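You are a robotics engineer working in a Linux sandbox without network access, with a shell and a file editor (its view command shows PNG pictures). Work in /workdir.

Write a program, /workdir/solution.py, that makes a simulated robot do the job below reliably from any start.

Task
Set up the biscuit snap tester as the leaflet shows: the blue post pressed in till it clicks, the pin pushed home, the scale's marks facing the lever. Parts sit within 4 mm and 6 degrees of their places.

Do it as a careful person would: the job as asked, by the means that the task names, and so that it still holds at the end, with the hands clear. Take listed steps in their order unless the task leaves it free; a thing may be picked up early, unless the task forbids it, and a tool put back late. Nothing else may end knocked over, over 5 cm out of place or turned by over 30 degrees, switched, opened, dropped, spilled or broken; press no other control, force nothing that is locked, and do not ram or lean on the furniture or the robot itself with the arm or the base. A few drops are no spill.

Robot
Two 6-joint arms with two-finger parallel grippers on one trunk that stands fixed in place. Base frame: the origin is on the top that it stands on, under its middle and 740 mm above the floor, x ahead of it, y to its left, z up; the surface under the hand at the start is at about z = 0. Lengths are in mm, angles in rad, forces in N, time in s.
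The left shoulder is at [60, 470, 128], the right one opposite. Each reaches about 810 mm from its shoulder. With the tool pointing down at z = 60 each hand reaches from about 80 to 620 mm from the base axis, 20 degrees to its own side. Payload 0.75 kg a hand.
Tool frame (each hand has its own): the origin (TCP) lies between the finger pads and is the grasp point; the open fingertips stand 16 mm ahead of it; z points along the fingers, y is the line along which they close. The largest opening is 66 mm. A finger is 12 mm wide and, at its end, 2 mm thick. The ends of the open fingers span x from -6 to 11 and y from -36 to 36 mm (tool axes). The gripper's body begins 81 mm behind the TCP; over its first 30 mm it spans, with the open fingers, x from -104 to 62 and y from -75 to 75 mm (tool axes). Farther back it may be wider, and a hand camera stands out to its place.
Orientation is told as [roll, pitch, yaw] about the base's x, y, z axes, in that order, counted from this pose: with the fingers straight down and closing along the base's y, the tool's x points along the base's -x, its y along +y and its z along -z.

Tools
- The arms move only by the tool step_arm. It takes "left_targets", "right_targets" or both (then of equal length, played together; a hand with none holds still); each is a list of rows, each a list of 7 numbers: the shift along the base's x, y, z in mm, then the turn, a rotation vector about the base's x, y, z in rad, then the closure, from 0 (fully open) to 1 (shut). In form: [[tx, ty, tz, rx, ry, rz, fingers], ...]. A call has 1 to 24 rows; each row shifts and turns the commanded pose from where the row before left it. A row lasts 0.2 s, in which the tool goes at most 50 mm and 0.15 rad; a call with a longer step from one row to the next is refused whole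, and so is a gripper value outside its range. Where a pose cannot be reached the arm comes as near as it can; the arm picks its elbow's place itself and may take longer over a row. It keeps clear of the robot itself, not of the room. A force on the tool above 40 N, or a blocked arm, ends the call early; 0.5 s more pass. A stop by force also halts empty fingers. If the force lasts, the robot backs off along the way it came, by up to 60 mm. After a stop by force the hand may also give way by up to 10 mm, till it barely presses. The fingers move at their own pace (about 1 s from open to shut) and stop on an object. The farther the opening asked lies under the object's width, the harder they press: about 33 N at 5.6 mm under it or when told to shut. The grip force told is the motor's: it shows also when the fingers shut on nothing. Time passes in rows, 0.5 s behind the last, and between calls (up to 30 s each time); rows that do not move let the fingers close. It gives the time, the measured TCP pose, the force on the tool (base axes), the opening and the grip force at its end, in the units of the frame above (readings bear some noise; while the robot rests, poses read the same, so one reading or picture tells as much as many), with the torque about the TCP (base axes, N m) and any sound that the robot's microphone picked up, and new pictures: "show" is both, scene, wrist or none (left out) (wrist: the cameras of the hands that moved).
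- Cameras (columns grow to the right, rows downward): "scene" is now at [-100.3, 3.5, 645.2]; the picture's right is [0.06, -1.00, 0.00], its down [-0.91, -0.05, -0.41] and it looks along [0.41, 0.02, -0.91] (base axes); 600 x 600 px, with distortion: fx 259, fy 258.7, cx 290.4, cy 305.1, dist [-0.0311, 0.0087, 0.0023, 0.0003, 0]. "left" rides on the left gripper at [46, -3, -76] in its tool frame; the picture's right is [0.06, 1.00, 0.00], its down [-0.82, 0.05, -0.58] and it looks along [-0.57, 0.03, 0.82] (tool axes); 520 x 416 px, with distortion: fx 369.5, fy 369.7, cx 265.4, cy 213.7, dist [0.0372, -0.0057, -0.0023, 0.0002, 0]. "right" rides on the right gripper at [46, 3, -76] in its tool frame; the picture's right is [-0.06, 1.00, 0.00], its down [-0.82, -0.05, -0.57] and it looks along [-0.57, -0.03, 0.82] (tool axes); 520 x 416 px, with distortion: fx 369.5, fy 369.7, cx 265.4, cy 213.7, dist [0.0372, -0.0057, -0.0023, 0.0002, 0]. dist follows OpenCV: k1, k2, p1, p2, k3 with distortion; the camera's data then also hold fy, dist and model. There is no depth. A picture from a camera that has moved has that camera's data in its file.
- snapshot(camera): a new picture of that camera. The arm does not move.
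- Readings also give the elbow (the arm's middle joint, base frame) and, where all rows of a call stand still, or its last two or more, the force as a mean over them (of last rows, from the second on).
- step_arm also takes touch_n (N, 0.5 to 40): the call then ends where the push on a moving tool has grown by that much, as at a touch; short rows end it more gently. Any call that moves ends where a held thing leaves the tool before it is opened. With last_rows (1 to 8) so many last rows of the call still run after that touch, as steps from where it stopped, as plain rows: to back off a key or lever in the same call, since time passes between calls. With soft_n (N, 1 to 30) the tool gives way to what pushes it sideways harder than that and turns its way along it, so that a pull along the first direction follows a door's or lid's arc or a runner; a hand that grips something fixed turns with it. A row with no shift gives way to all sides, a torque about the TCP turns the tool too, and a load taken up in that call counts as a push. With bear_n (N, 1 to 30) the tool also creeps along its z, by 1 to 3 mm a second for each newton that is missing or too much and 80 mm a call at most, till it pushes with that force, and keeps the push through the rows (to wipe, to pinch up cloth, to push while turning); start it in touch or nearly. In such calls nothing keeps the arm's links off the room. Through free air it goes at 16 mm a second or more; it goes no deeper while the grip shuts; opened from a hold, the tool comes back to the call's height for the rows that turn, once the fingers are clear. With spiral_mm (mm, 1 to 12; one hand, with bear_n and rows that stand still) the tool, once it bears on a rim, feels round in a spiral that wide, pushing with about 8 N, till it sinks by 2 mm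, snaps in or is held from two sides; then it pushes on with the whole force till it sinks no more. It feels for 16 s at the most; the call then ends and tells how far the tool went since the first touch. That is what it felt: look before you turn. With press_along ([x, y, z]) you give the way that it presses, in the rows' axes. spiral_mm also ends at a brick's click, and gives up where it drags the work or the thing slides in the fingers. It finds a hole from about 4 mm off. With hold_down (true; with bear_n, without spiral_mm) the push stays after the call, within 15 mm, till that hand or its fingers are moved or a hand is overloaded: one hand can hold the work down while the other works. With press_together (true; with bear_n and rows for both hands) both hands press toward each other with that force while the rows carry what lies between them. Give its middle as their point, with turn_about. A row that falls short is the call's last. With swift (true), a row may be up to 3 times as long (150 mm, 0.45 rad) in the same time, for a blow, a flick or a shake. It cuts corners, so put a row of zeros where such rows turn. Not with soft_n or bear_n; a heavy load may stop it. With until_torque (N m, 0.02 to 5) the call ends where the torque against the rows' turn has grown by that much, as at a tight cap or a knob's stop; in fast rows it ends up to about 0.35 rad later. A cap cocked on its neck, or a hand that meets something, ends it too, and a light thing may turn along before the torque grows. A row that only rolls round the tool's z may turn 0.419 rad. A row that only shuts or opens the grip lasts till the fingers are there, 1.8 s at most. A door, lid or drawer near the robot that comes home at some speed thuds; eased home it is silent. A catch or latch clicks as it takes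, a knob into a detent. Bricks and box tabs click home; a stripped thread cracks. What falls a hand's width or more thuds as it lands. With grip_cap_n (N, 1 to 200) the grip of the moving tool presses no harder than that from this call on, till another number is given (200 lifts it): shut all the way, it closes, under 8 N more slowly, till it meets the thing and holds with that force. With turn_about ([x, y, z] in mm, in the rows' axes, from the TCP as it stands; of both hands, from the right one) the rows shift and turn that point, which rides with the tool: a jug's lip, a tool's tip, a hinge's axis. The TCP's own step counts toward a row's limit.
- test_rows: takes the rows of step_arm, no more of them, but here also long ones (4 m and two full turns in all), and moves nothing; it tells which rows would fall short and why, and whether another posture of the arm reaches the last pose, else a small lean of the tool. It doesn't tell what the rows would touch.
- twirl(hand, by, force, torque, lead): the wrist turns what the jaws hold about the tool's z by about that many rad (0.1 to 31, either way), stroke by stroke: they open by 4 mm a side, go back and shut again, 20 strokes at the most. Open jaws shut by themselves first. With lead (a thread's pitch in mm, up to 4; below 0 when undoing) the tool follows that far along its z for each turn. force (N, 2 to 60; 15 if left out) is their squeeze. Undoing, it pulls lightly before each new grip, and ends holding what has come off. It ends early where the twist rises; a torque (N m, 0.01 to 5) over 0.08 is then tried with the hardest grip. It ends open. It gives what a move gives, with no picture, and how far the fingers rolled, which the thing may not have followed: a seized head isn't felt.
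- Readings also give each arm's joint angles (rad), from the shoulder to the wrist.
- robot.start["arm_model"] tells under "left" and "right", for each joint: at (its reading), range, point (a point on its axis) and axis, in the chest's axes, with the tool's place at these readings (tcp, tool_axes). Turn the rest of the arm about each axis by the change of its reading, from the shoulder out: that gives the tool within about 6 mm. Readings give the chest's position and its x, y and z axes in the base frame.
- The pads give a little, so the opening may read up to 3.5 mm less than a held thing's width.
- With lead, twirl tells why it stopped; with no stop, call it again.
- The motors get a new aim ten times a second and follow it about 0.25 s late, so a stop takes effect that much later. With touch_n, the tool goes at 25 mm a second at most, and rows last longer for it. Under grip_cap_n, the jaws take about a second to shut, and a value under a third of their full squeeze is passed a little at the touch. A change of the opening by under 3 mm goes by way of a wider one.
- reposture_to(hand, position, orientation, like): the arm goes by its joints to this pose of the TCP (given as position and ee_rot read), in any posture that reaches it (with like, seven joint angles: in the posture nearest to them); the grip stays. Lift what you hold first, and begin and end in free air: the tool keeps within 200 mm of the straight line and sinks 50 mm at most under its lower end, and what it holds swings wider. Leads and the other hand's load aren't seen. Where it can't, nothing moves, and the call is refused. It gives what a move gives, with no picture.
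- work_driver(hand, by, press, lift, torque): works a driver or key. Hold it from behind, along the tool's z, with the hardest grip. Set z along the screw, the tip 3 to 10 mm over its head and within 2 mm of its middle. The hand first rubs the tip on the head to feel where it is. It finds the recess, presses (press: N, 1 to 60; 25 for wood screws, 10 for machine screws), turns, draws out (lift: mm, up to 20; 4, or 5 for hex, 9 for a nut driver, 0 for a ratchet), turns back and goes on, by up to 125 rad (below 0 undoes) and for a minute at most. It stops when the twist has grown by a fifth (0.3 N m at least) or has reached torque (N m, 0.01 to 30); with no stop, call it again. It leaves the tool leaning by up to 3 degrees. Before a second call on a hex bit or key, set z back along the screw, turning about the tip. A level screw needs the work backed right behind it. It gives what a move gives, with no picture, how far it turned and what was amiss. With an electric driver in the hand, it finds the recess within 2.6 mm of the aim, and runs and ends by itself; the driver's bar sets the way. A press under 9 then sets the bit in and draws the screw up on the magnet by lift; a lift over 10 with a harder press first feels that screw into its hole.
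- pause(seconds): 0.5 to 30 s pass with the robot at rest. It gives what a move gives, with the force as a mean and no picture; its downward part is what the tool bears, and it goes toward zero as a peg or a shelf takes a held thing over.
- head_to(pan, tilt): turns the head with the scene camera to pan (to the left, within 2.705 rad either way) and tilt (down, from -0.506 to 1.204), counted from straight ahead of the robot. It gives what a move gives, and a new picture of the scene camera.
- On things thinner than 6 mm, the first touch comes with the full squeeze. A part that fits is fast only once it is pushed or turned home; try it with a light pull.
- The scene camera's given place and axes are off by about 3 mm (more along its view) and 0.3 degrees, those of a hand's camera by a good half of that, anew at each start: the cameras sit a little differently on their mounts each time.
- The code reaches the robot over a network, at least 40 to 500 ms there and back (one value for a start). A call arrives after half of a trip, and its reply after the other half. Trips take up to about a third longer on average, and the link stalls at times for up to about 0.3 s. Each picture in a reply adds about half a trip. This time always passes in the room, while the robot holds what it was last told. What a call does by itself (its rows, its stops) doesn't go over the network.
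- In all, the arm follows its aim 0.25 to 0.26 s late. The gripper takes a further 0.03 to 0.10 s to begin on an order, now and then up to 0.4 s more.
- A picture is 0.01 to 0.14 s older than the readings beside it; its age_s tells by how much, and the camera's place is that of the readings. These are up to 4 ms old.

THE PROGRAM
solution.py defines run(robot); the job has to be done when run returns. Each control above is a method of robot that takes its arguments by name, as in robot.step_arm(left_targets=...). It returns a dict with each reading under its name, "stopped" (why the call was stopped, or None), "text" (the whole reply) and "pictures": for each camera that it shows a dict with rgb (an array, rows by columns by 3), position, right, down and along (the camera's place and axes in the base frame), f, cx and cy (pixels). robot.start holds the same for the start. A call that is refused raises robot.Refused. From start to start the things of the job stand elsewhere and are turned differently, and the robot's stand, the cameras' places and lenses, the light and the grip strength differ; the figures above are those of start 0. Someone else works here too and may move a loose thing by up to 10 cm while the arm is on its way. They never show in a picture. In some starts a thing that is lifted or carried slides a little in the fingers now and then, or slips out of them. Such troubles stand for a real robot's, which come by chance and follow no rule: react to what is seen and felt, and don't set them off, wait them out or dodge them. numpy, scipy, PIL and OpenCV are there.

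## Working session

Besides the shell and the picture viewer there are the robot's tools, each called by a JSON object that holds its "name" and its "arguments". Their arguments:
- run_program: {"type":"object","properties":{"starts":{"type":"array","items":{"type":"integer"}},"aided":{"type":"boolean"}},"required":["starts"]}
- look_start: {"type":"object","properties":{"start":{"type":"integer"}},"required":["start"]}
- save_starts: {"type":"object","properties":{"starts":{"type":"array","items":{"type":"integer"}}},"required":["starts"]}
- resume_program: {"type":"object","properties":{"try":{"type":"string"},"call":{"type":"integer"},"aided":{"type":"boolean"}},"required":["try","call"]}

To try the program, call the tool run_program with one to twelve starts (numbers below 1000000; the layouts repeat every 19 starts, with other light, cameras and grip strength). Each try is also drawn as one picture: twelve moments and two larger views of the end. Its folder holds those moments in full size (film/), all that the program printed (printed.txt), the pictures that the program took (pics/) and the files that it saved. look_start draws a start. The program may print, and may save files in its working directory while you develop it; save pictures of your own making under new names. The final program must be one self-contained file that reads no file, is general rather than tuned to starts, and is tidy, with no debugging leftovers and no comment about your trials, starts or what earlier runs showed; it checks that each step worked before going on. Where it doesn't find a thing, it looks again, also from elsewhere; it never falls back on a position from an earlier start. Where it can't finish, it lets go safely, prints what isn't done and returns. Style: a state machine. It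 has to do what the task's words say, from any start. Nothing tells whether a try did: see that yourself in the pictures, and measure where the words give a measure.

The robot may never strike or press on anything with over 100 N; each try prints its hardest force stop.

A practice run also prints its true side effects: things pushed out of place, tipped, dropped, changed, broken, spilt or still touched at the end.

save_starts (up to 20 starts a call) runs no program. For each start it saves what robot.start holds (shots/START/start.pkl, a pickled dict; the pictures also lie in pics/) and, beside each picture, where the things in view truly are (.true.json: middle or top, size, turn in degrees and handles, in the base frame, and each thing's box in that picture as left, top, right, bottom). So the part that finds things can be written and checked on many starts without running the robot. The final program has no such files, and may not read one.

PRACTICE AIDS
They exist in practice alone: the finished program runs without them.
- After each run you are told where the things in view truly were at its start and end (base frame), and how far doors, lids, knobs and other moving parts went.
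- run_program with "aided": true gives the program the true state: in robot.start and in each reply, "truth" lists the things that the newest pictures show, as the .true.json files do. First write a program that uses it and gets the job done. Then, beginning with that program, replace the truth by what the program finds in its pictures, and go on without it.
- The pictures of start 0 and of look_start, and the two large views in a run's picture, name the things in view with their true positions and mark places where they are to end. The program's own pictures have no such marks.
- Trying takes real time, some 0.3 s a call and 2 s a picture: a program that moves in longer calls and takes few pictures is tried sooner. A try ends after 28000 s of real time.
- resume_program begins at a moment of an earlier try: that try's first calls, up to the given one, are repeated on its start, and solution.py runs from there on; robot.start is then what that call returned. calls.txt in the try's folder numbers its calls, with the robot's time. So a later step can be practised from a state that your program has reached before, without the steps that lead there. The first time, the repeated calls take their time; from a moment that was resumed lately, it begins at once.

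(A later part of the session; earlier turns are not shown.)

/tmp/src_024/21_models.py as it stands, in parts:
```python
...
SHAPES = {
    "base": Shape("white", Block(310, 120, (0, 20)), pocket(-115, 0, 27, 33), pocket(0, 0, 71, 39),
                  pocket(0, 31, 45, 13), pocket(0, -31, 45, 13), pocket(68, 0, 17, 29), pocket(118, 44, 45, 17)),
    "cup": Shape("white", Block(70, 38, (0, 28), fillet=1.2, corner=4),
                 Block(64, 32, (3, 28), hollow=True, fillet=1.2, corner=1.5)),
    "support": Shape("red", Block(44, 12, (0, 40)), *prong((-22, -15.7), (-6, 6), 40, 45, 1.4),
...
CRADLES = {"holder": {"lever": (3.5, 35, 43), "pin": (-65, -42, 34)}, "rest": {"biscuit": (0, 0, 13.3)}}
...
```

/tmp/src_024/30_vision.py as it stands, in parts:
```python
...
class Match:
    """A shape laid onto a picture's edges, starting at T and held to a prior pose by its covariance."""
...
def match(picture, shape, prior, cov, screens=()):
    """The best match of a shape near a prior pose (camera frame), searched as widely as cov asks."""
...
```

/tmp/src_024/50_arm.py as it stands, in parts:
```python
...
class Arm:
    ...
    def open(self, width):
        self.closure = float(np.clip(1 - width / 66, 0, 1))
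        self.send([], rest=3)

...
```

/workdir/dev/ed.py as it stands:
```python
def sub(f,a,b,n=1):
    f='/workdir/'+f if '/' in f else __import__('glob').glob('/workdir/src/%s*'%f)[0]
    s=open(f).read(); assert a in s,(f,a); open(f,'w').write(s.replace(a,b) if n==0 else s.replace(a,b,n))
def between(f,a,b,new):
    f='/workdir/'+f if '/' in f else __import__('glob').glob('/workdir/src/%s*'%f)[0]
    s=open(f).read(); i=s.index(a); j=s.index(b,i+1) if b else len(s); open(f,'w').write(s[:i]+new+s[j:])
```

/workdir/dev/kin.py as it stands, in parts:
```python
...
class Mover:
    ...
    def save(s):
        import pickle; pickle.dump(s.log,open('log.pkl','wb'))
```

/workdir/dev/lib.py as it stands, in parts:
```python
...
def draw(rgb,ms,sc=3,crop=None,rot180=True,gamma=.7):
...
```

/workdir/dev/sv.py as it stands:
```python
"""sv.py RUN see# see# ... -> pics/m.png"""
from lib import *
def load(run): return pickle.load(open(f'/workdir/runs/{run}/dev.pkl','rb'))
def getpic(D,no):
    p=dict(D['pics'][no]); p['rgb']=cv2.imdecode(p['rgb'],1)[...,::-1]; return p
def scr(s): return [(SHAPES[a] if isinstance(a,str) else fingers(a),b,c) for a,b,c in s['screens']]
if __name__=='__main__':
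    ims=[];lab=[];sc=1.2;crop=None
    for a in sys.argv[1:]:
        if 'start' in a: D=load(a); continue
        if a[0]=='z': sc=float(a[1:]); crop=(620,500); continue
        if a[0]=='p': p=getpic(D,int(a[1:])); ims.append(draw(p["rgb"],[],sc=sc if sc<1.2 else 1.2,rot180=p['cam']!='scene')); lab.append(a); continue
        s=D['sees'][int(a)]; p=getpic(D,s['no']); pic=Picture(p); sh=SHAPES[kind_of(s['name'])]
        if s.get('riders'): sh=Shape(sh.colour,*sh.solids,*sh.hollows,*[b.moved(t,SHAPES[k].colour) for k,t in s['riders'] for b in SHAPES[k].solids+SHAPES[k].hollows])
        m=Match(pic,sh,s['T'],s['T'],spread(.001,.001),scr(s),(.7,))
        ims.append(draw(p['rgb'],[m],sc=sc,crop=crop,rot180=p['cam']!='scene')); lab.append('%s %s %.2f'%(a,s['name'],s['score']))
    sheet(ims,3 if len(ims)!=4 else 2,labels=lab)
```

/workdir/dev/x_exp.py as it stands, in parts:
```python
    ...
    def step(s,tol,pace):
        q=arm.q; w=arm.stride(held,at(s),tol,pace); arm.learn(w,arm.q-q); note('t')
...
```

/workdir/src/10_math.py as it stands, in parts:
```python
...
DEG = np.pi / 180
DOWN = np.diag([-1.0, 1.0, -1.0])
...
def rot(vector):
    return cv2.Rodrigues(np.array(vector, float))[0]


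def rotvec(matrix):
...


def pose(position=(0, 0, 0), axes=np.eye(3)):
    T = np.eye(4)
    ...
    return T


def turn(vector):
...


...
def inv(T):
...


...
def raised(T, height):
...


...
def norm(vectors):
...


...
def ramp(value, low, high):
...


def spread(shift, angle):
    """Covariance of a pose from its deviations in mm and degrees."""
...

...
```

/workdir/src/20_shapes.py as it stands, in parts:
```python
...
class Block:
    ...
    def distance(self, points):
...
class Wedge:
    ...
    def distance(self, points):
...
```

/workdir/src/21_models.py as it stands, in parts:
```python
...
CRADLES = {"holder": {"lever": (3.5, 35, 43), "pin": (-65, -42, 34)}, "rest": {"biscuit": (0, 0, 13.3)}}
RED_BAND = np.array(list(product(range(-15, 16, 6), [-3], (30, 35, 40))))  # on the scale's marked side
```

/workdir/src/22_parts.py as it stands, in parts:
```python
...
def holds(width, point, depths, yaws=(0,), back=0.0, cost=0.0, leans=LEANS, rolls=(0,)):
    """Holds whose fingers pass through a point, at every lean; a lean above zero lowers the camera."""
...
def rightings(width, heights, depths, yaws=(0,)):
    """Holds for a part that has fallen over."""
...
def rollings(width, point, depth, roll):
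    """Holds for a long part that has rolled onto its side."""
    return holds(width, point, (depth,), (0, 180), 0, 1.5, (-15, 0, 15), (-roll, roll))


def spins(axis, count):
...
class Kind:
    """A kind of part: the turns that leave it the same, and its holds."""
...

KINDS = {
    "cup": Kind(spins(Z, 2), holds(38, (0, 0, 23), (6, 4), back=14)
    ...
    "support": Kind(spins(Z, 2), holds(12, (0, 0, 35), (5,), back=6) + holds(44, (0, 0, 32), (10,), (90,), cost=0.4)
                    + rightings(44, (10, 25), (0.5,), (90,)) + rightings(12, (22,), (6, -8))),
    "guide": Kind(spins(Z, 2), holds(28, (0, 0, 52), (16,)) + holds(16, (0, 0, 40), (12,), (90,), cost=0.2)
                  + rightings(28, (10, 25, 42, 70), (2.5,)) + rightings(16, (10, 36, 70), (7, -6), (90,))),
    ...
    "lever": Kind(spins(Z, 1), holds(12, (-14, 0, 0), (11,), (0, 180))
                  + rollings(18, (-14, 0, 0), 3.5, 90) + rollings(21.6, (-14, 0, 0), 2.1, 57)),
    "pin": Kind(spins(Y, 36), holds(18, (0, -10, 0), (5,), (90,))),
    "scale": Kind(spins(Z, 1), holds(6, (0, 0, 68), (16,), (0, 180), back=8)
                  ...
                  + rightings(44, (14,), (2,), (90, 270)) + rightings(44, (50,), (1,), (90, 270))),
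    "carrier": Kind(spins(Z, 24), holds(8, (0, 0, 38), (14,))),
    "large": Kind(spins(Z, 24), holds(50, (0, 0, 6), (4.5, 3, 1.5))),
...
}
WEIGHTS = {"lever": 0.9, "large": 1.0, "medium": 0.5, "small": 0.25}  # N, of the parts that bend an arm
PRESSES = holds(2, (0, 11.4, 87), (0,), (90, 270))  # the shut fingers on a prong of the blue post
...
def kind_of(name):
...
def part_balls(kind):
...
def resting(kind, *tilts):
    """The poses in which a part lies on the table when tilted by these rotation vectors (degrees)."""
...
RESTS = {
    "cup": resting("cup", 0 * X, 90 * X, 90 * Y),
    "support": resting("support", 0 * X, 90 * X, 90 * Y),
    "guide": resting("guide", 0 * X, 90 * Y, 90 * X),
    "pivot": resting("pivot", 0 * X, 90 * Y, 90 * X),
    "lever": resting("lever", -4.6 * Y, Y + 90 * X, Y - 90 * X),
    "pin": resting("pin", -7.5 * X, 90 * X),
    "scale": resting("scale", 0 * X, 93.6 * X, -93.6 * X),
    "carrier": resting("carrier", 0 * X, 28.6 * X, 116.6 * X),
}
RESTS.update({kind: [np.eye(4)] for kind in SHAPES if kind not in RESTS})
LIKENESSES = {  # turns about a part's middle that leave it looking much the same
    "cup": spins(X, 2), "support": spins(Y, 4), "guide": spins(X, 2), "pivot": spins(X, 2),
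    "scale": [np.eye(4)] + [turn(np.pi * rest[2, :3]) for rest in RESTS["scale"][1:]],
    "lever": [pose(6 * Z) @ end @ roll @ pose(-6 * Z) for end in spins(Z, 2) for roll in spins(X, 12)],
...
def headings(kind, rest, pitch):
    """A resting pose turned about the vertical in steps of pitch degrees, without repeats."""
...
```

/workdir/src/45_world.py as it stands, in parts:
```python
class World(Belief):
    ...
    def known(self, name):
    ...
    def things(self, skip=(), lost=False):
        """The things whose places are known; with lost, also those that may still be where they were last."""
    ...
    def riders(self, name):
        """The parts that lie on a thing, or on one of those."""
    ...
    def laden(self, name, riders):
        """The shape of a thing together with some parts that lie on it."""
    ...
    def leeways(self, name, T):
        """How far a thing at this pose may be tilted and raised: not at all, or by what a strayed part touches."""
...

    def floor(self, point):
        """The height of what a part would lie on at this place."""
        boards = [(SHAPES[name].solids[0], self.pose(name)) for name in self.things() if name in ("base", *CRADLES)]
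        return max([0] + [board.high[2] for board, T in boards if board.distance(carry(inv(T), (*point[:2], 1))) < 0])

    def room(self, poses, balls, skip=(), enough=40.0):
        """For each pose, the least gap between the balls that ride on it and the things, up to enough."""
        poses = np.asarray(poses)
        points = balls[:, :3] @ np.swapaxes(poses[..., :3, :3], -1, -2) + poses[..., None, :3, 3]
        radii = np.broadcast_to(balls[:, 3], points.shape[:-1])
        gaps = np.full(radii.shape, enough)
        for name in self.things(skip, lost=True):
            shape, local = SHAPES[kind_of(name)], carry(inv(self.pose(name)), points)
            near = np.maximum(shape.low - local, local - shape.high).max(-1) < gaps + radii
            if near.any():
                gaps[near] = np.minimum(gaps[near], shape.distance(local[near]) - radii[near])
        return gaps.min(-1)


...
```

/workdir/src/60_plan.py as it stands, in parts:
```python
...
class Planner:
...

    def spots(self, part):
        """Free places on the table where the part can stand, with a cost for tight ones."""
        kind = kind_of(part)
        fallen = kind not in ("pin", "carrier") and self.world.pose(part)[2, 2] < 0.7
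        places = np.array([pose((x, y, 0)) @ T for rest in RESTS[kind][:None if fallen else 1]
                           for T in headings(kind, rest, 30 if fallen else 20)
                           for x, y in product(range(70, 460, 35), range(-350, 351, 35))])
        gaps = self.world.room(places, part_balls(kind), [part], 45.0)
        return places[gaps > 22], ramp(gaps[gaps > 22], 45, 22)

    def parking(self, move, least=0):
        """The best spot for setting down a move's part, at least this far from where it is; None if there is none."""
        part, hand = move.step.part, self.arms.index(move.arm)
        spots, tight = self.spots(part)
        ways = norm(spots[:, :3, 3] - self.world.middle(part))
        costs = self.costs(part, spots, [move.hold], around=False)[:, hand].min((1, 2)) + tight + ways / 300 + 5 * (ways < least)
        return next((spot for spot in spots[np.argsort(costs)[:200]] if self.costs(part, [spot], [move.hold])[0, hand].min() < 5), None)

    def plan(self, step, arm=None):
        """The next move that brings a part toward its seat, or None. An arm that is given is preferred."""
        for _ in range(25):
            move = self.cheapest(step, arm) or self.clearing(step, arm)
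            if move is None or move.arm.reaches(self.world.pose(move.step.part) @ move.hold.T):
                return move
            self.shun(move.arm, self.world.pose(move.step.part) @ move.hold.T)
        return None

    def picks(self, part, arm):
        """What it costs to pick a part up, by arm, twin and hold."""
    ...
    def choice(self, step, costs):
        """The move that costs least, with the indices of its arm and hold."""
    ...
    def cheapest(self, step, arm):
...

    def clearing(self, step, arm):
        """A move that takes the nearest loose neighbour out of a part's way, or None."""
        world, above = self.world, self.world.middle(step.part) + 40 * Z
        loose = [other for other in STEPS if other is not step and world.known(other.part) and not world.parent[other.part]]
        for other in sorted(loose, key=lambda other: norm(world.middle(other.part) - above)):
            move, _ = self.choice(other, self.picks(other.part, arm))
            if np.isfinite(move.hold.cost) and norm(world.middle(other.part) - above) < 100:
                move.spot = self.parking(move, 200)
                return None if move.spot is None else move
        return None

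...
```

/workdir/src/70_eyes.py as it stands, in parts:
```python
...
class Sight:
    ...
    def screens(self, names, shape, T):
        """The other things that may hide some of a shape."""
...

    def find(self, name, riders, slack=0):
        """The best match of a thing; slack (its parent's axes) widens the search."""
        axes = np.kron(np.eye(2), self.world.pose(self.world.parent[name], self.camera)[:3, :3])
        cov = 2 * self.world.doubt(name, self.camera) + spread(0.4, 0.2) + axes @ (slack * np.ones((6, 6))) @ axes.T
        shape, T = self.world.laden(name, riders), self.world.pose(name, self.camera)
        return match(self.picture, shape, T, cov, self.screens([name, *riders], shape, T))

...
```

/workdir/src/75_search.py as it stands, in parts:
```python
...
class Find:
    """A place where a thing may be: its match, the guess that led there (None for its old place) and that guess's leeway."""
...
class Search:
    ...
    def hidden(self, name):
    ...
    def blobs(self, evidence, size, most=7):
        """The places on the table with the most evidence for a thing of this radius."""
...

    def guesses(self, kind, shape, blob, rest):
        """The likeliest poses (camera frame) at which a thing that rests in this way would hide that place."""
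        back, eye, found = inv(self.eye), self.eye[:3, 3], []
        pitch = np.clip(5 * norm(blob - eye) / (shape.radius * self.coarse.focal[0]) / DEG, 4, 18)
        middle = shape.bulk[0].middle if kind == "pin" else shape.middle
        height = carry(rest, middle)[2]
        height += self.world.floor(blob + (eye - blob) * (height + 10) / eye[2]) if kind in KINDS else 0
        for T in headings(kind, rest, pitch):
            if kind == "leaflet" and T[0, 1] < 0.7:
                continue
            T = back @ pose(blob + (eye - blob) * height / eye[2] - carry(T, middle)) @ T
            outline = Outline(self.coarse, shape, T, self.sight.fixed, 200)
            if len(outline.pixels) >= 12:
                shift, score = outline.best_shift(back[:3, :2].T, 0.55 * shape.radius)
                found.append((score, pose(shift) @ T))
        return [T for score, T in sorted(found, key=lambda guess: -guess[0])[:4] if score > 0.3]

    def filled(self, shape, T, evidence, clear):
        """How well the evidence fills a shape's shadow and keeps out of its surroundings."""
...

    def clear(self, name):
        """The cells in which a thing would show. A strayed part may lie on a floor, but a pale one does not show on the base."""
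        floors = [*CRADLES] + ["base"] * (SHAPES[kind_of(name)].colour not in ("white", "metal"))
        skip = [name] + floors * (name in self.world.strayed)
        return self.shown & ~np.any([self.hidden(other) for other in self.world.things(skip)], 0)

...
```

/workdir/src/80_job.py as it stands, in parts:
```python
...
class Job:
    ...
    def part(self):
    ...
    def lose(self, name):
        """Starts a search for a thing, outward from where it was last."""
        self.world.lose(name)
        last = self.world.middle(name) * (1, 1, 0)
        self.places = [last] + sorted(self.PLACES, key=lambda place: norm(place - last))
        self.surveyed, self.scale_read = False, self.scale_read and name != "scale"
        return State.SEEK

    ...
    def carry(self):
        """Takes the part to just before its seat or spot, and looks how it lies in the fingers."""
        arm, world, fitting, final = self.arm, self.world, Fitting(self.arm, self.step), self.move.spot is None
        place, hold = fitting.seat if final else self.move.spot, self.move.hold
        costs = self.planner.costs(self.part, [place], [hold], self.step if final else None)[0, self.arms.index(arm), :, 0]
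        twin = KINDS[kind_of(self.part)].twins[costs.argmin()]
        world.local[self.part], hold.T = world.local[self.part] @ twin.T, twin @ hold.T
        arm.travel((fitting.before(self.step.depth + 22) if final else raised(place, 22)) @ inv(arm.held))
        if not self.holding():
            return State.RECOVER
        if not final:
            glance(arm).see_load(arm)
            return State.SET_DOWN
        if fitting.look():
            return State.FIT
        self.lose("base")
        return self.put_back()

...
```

```bash
cd /workdir; rm -rf runs/*/pics
f(){ echo "== $1 $2"; sed -n "/DROP $2/,\$p" runs/025_start$1/log.txt | grep -E "DROP|search|plan|shut|GIVE|seat|NOFIT|band|see#.* $2" | sed '/GIVEUP/q' | head -${3:-12} | sed -E 's/^ *([0-9]+) +[0-9]+/\1/; s/  */ /g; s/\[ /[/g; s/([0-9])\.[0-9]? ?([] ])/\1\2/g; s/ [0-9.]+s$//; s/see#/#/; s/(len [0-9]+).*/\1/'; }; f 95 biscuit; f 95 lever; f 99 "support 1"; f 99 pin; f 100 cup; f 100 guide;  f 101 carrier; f 102 scale; f 98 large 4; f 96 small 4; f 103 medium 4; f 110 small 4; grep -c DROP runs/025*/log.txt | cut -d: -f2 | paste -sd+ | bc
```

```text
== 95 biscuit
397 DROP biscuit row 6 of 19 at [395 285 174] low 124
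404 search p81 biscuit False 0.55 up 1.00
407 search p82 biscuit True 0.72 [306 -254 18] up 1.00
409 search p83 biscuit False 0.43 up 1.00
412 search p84 biscuit True 0.71 [309 -257 18] up 1.00
414 search p85 biscuit False 0.42 up 1.00
417 search p86 biscuit True 0.72 [309 -256 18] up 1.00
419 search p87 biscuit False 0.10 up 1.00
422 search p88 biscuit True 0.72 [307 -254 18] up 1.00
424 search p89 biscuit False 0.42 up 1.00
427 search p90 biscuit True 0.71 [306 -254 18] up 1.00
429 search p91 biscuit False 0.42 up 1.00
== 95 lever
442 DROP lever row 3 of 24 at [374 -328 194] low 124
449 #347 p95 lever wide sc 0.57 sur 28 len 971
449 search p95 lever True 0.71 [327 -351 30] up 0.98
449 #348 p95 lever sc 0.76 sur 2 len 1218
449 #349 p95 lever sc 0.75 sur 5 len 1220
449 #350 p95 lever sc 0.62 sur 12 len 857
449 #351 p95 lever sc 0.62 sur 2 len 897
449 #352 p95 lever sc 0.61 sur 7 len 1264
449 #353 p95 lever sc 0.84 sur 14 len 917
449 #354 p95 lever sc 0.83 sur 1 len 923
449 #355 p95 lever sc 0.78 sur 5 len 1275
449 #356 p95 lever sc 0.63 sur 13 len 860
== 99 support 1
69 DROP support 1 row 8 of 18 at [412 131 91] low 41
76 search p18 support 1 True 0.71 [372 180 6] up -0.00
76 #42 p18 support 1 sc 0.87 sur 0 len 233
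76 #43 p18 support 1 sc 0.59 sur 0 len 218
76 #44 p18 support 1 sc 0.67 sur 3 len 221
76 #45 p18 support 1 sc 0.71 sur 0 len 267
78 search p19 support 1 True 0.74 [372 180 6] up 0.00
78 #46 p19 support 1 sc 0.80 sur 1 len 337
78 #47 p19 support 1 sc 0.54 sur 1 len 338
78 #48 p19 support 1 sc 0.62 sur 4 len 333
78 #49 p19 support 1 sc 0.63 sur 0 len 363
80 search p20 support 1 True 0.72 [372 180 6] up 0.00
== 99 pin
455 DROP pin row 5 of 26 at [387 -172 123] low 65
462 #379 p97 pin wide sc 0.58 sur 4 len 253
462 search p97 pin True 0.72 [446 -191 8] up 0.99
464 #380 p98 pin wide sc 0.58 sur 9 len 263
464 search p98 pin True 0.76 [446 -190 8] up 0.99
466 #381 p99 pin wide sc 0.57 sur 9 len 265
466 search p99 pin True 0.71 [446 -191 8] up 0.99
468 #382 p100 pin wide sc 0.55 sur 10 len 264
468 search p100 pin True 0.77 [446 -191 8] up 0.99
470 #383 p101 pin wide sc 0.59 sur 8 len 264
470 search p101 pin True 0.77 [447 -191 8] up 0.99
472 #384 p102 pin wide sc 0.58 sur 8 len 263
== 100 cup
65 DROP cup row 8 of 11 at [257 -72 87] low 36
72 #11 p23 cup wide sc 0.48 sur 20 len 576
72 search p23 cup False 0.34 up 1.00
75 search p24 cup True 0.80 [316 -40 -0] up 1.00
75 #12 p24 cup sc 0.86 sur 0 len 137
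75 #13 p24 cup sc 0.97 sur 0 len 76
75 plan cup right w 3 lean 45 cost 7 [316 -74 35] spot None
77 #14 p25 cup sc 0.81 sur 23 len 519
77 #15 p25 cup sc 0.90 sur 28 len 288
77 #16 p25 cup sc 0.81 sur 23 len 519
77 #17 p25 cup wide sc 0.80 sur 21 len 525
77 plan cup right w 3 lean 45 cost 7 [323 -75 35] spot None
== 100 guide
301 DROP guide row 5 of 13 at [311 147 98] low 47
308 search p74 guide True 0.85 [276 235 -0] up 1.00
308 #202 p74 guide sc 0.86 sur 0 len 457
308 #203 p74 guide sc 0.74 sur 0 len 258
308 plan guide left w 16 lean 5 cost 0 [274 232 44] spot None
310 #204 p75 guide sc 0.88 sur 0 len 659
310 #205 p75 guide sc 0.86 sur 1 len 399
310 #206 p75 guide sc 0.88 sur 0 len 659
310 #207 p75 guide wide sc 0.88 sur 0 len 659
310 plan guide left w 16 lean 5 cost 0 [273 233 44] spot None
313 #209 p76 guide sc 0.82 sur 1 len 1097
313 #210 p76 guide sc 0.81 sur 7 len 724
== 101 carrier
695 DROP carrier row 1 of 15 at [295 -330 98] low 46
702 search p142 carrier True 0.82 [260 -330 30] up -0.45
704 search p143 carrier True 0.82 [259 -330 30] up -0.45
706 search p144 carrier True 0.82 [259 -330 30] up -0.45
707 plan small right w 28 lean -35 cost 1 [158 -347 16] spot [245 -175 0]
710 #603 p145 carrier sc 0.91 sur 0 len 255
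712 search p146 carrier True 0.77 [260 -330 30] up -0.45
714 search p147 carrier True 0.78 [259 -330 30] up -0.45
715 plan small right w 28 lean -25 cost 1 [156 -348 18] spot [245 -175 0]
717 #606 p148 carrier sc 0.94 sur 3 len 361
719 search p149 carrier True 0.80 [259 -330 30] up -0.45
== 102 scale
544 DROP scale row 7 of 36 at [340 338 79] low 28
551 search p109 scale False 0.11 up 1.00
554 search p110 scale False 0.30 up 1.00
555 search p111 scale True 0.61 [-62 592 0] up 1.00
555 #683 p111 scale sc 0.61 sur 0 len 156
555 #684 p111 scale sc 0.50 sur 9 len 149
555 #685 p111 scale sc 0.53 sur 0 len 152
558 #686 p112 scale sc 0.18 sur 15 len 506
558 #687 p112 scale wide sc 0.29 sur 15 len 488
560 search p113 scale False 0.32 up 1.00
564 search p114 scale False 0.27 up 1.00
565 search p115 scale True 0.59 [-62 595 0] up 1.00
== 98 large
580 DROP large row 8 of 21 at [281 -189 126] low 77
587 search p120 large False 0.06 up 1.00
590 search p121 large True 0.69 [344 -238 18] up 1.00
590 plan large right w 50 lean -5 cost 5 [340 -237 38] spot [105 -70 0]
== 96 small
834 DROP small row 9 of 19 at [170 -140 179] low 128
841 search p160 small False 0.40 up 1.00
844 search p161 small False 0.44 up 1.00
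845 search p162 small False 0.44 up 1.00
== 103 medium
830 DROP medium row 10 of 24 at [106 -137 125] low 72
837 search p172 medium False 0.14 up 0.99
840 search p173 medium False 0.42 up 0.99
841 search p174 medium False 0.33 up 0.99
== 110 small
859 DROP small row 0 of 15 at [155 -230 73] low 24
866 search p159 small False 0.03 up 1.00
870 search p160 small False 0.29 up 1.00
871 search p161 small False 0.27 up 1.00bash: bc: command not found
```

```bash
cd /workdir/dev && cat runs 2>/dev/null; cat ../runs/025*/log.txt | grep -c DROP; ./rq plan show '025*95:81,82,95' '025*99:18,97' '025*100:23' '025*101:142' '025*102:109,110' '025*98:121' '025*96:160' '025*103:173'; python3 - <<'E'
from sv import *
ims=[draw(getpic(load(r),n)['rgb'],[],sc=.77,rot180=n!=110) for r,n in(('025_start102',109),('025_start102',110),('025_start98',122),('025_start100',25))]
a=Image.open('/workdir/pics/m.png'); M=Image.new('RGB',(1600,a.height+330)); M.paste(a,(0,0))
for k,im in enumerate(ims): M.paste(im.crop((0,100,400,430)) if k==1 else im,(400*k,a.height))
M.resize((1400,int(M.height*.875))).save('/workdir/pics/m.png')
E
```

```text
137
95 p81 biscuit False .54 (was .55) .3s
95 p82 biscuit T .71 (was .72) .9s sh.94 z18 UP low 18.0 NOPLAN 1s
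95 p95 lever T .69 (was .71) 75.8s TURNED 150 .77 sh.82L z29 up[. .01 -1. ] low 19.0 NOPLAN 1s
99 p18 sup 1 T .71 (was .71) 1.1s sh.73 z6 up[-. 1. 0] NOPLAN 2s
99 p97 pin T .71 (was .72) 1.3s sh.90 z9 up[-. -.13 .99] low .2 NOPLAN 2s
100 p23 cup False .35 (was .34) 3.1s
101 p142 carrier T .81 (was .82) 1.1s  z30 up[. .89 -.45] NOPLAN 1s
102 p109 scale False .11 (was .11) 2.7s
102 p110 scale False .31 (was .30) 1.0s
98 p121 large T .70 (was .69) .5s sh.83 z18 UP low 18.0 plan large w50 c5.3 relay 1s
96 p160 small False .44 (was .40) .2s
103 p173 medium False .39 (was .42) .4s
```

View /workdir/pics/m.png

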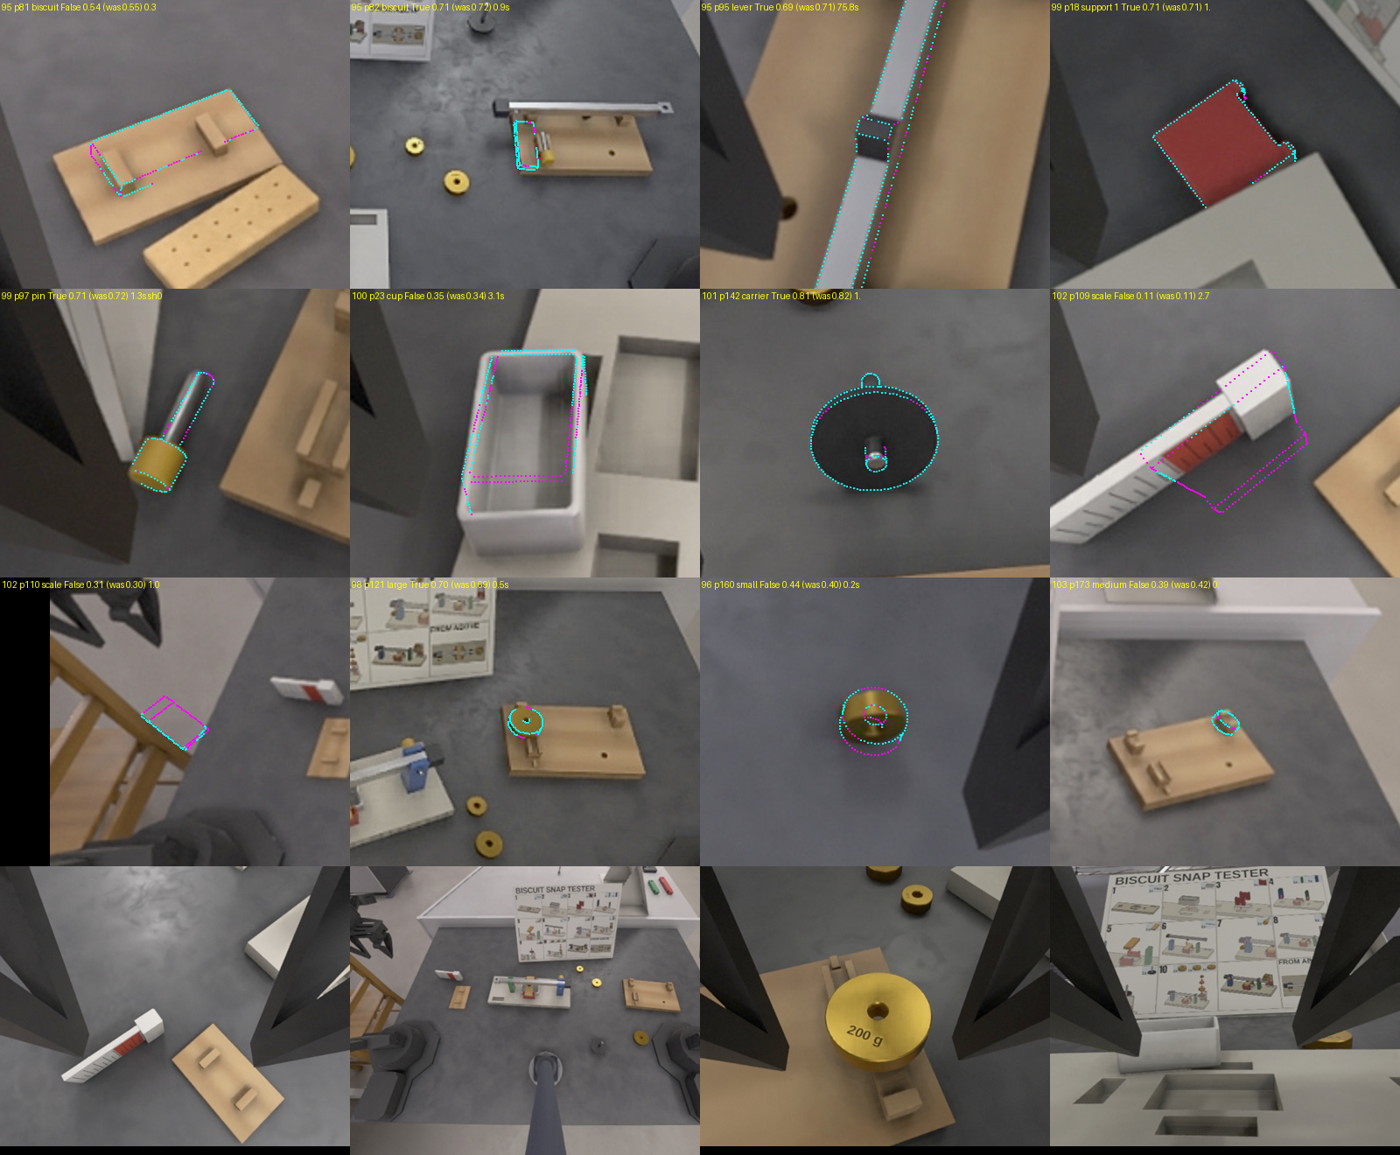

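```bash
cd /workdir && cp -r src /tmp/src_025 && cat > /tmp/e7.py <<'E'
import sys; sys.path.insert(0,'/workdir/dev')
from ed import *
sub('22','''rightings(12, (22,), (6, -8))),''','''rightings(12, (22,), (6, -8))
                    + rollings(40, (0, 0, 20), 2, 90)),''')
sub('22','''+ rollings(18, (-14, 0, 0), 3.5, 90) + rollings(21.6, (-14, 0, 0), 2.1, 57)),''','''+ rollings(18, (-14, 0, 0), 3.5, 90) + rollings(21.6, (-14, 0, 0), 2.1, 57)
                  + rollings(12, (-14, 0, 0), 1, 180)),''')
sub('22','''Holds for a long part that has rolled onto its side.''','''Holds for a part that has rolled over about its length.''')
between('22','    "carrier": Kind','WEIGHTS =','''    "carrier": Kind(spins(Z, 24), holds(8, (0, 0, 38), (14,)) + holds(52, (0, 0, 14), (3,), cost=1.5, leans=(-95, -70, 70, 95))),
    "large": weight(50, 12), "medium": weight(37, 11.8), "small": weight(28, 10.6),
}
''')
sub('22','''KINDS = {''','''def weight(width, height):
    twins = np.r_[spins(Z, 24), pose(height * Z) @ turn(np.pi * X) @ spins(Z, 24)]
    return Kind(twins, holds(width, (0, 0, 6), (4.5, 3, 1.5)) + holds(width, (0, 0, 6), (4,), cost=1.5, leans=(90,)))


KINDS = {''')
sub('22','Y + 90 * X, Y - 90 * X)','Y + 90 * X, Y - 90 * X, 180 * X)')
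sub('22','93.6 * X, -93.6 * X)','93.6 * X, -93.6 * X, 90 * Y)')
sub('22','RESTS["scale"][1:]','RESTS["scale"][1:3]')
sub('22','''116.6 * X),
''','''116.6 * X),
    **{kind: resting(kind, 0 * X, 90 * X) for kind in ("large", "medium", "small")},
''')
sub('80','world.local[self.part] @ twin.T','world.local[self.part] @ inv(twin)')
between('45','    def floor(self','    def room','''    def floors(self, point):
        """The heights of what a part may lie on at this place."""
        blocks = [(block, carry(inv(self.pose(name)), point)) for name in self.things() if name in FLOORS
                  for block in SHAPES[name].solids]
        return {block.high[2] for block, (x, y, _) in blocks if block.distance(np.r_[x, y, block.high[2]]) < 15} or {0}

''')
sub('21','RED_BAND =','FLOORS = ("base", *CRADLES)  # things that a part may fall onto\nRED_BAND =')
between('75','    def guesses','        for T in headings','''    def guesses(self, kind, shape, blob, rest):
        """The likeliest poses (camera frame) at which a thing that rests in this way would hide that place."""
        back, eye, found = inv(self.eye), self.eye[:3, 3], []
        pitch = np.clip(5 * norm(blob - eye) / (shape.radius * self.coarse.focal[0]) / DEG, 4, 18)
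        middle = shape.bulk[0].middle if kind == "pin" else shape.middle
''')
sub('75','T = back @ pose(blob + (eye - blob) * height / eye[2] - carry(T, middle)) @ T','T = back @ pose(self.over(blob, carry(T, middle)[2]) - carry(T, middle)) @ T')
sub('75','    def guesses','''    def over(self, place, height):
        """The point at this height that hides a place on the table."""
        return place + (self.eye[:3, 3] - place) * height / self.eye[2, 3]

    def guesses''')
between('75','    def clear(self','    def find(self','''    def fits(self, name, shape, T, evidence, clear):
        """The finds that a guess (camera frame) leads to: lying flat, and leaning if it may."""
        world, axes, strayed = self.world, np.kron(np.eye(2), self.eye[:3, :3].T), name in self.world.strayed
        for leeway in world.leeways(name, self.eye @ T):
            cov = axes @ (spread((6, 6, 1.5), (0.5, 0.5, 8)) + leeway) @ axes.T
            found = Match(self.picture, shape, T, T, cov, self.sight.screens([name], shape, T))
            flaws = 0.07 * leeway.any() + 0.3 * ramp(found.share - 0.2 * strayed, 0.65, 0.25)
            if strayed:
                flaws += 0.2 * ramp(world.room(self.eye @ found.T, part_balls(kind_of(name)), [name]), -4, -9)
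            if name not in ("carrier", "lever", "leaflet"):
                flaws += 0.6 * max(0.9 - self.filled(shape, self.eye @ found.T, evidence, clear), 0)
            yield Find(found.merit - flaws, found, self.eye @ T, leeway)

    def scan(self, name, floors=()):
        """A thing's likeliest place on the free table, or also on these floors."""
        world, kind, best = self.world, kind_of(name), Find(0.0)
        shape = world.laden(name, world.riders(name))
        clear = self.shown & ~np.any([self.hidden(other) for other in world.things([name, *floors])], 0)
        evidence = self.evidence(shape.colour, clear)
        if kind == "scale":
            evidence = np.maximum(evidence, self.evidence("red", clear))
        for blob in self.blobs(evidence, shape.radius):
            heights = world.floors(self.over(blob, 30)) if floors else [0]
            for height, (fallen, rest) in product(heights, enumerate(RESTS[kind])):
                for T in self.guesses(kind, shape, blob, raised(rest, height)):
                    new = max(self.fits(name, shape, T, evidence, clear))
                    new.merit -= bool(fallen) * min(0.02 + 12 / (new.match.length + 1), 0.12)
                    best = max(best, new)
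                    if new.merit < max(best.merit, 0.6) - 0.25:
                        break
            if best.merit > (0.7 if shape.radius > 100 else 0.8):
                break
        return best

    def best(self, name):
        """A thing's likeliest place: on the table, where it belongs, or on something that it has fallen onto."""
        world, best = self.world, Find(0.0)
        if self.sight.camera != "scene" and world.parent[name] and world.known(world.parent[name]):
            found = self.sight.find(name, (), spread(3, 3))
            best = Find((found.merit + 0.05) * (found.length > 60 and found.merit > 0.6), found)
        for floors in [(), FLOORS][:1 + (name in world.strayed)]:
            if best.merit < 0.8:
                best = max(best, self.scan(name, floors))
        return best

''')
between('60','    def spots(self','    def parking','''    def spots(self, part, rests=None):
        """Free places on the table for the part in its resting poses, with a cost for tight ones."""
        kind = kind_of(part)
        fallen = kind != "pin" and self.world.pose(part)[2, 2] < 0.7
        places = np.array([pose((x, y, 0)) @ T for rest in rests or RESTS[kind][:None if fallen else 1]
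                           for T in headings(kind, rest, 30 if fallen else 20)
                           for x, y in product(range(70, 460, 35), range(-350, 351, 35))])
        gaps = self.world.room(places, part_balls(kind), [part], 45.0)
        return places[gaps > 22], ramp(gaps[gaps > 22], 45, 22)

''')
sub('60','def parking(self, move, least=0):','def parking(self, move, least=0, rests=None):')
sub('60','''        spots, tight = self.spots(part)
''','''        spots, tight = self.spots(part, rests)
''')
sub('60','self.cheapest(step, arm) or self.clearing(step, arm)','self.cheapest(step, arm) or self.toppling(step, arm) or self.clearing(step, arm)')
sub('60','    def clearing(','''    def toppling(self, step, arm):
        """A move that sets a part down aslant, so that it tips onto another side; None if it cannot be picked up."""
        move, _ = self.choice(step, self.picks(step.part, arm))
        if np.isfinite(move.hold.cost):
            tilts = [rotvec(DOWN @ rot(roll * DEG * X) @ move.hold.T[:3, :3].T) / DEG for roll in (-57, 57)]
            move.spot = self.parking(move, rests=[raised(rest, 4) for rest in resting(kind_of(step.part), *tilts)])
        return None if move.spot is None else move

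    def clearing(''')
sub('80','''        self.world.lose(name)
        last =''','''        self.surveyed, self.scale_read = name in self.world.strayed, self.scale_read and name != "scale"
        self.world.lose(name)
        last =''')
sub('80','''        self.surveyed, self.scale_read = False, self.scale_read and name != "scale"
''','')
sub('80','outward from where it was last."""','outward from where it was last. The head is not asked twice about a part."""')
E
python3 /tmp/e7.py; cd dev; time ./rq plan show '025*95:81,82,95' '025*99:18,97' '025*100:23' '025*101:142' '025*102:109' '025*98:120,121,123' '025*96:160' '025*103:172' '025*110:159,160' '025*103:173'
```

```text
95 p81 biscuit T .92 (was .55) .3s  z0 UP plan biscuit w29 c.6 0s
95 p82 biscuit T .78 (was .72) .8s  z0 UP plan biscuit w29 c1.4 0s
95 p95 lever T .72 (was .71) 49.0s sh.82 z27 up[. 0 -1.] low 18.0 NOPLAN 9s
99 p18 sup 1 T .71 (was .71) 1.2s sh.73 z6 up[-. 1. 0] plan support 1 w40 c12.1 relay 4s
99 p97 pin T .71 (was .72) 1.6s sh.90 z9 up[-. -.13 .99] low .2 NOPLAN 1s
100 p23 cup T .63 (was .34) 7.8s  z20 UP low 20.0 plan cup w38 c.5 0s
101 p142 carrier T .81 (was .82) .8s  z30 up[. .89 -.45] plan carrier w52 c8.1 relay 8s
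102 p109 scale T .72 (was .11) 8.1s  z22 up[-1. 0 -.] plan scale w6 c5.3 relay 3s
98 p120 large T .78 (was .06) .5s  z34 UP low 34.0 plan large w50 c4.3 relay 2s
98 p121 large T .75 (was .69) .9s  z34 UP low 34.0 plan large w50 c4.3 relay 1s
98 p123 large T .71 (was .38) .6s L z33 up[.1 -.02 .99] low 30.5 plan large w50 c4.3 relay 2s
96 p160 small T .66 (was .40) .7s  z14 up[-. 1. 0] low .2 plan small w28 c6.7 relay 16s
103 p172 medium T .69 (was .14) .3s  z18 up[-. 1. 0] low .2 plan medium w37 c6.5 relay 15s
110 p159 small T .66 (was .03) .2s  z14 up[-. 1. 0] low .2 plan small w28 c6.7 relay 13s
110 p160 small T .64 (was .29) 1.0s sh.93 z14 up[-. 1. 0] low .2 plan small w28 c7.4 relay 14s
103 p173 medium T .62 (was .42) .9s  z18 up[. 1. 0] low .2 plan medium w37 c6.5 relay 15s
real	1m44.396s
user	2m31.857s
sys	0m26.058s
```

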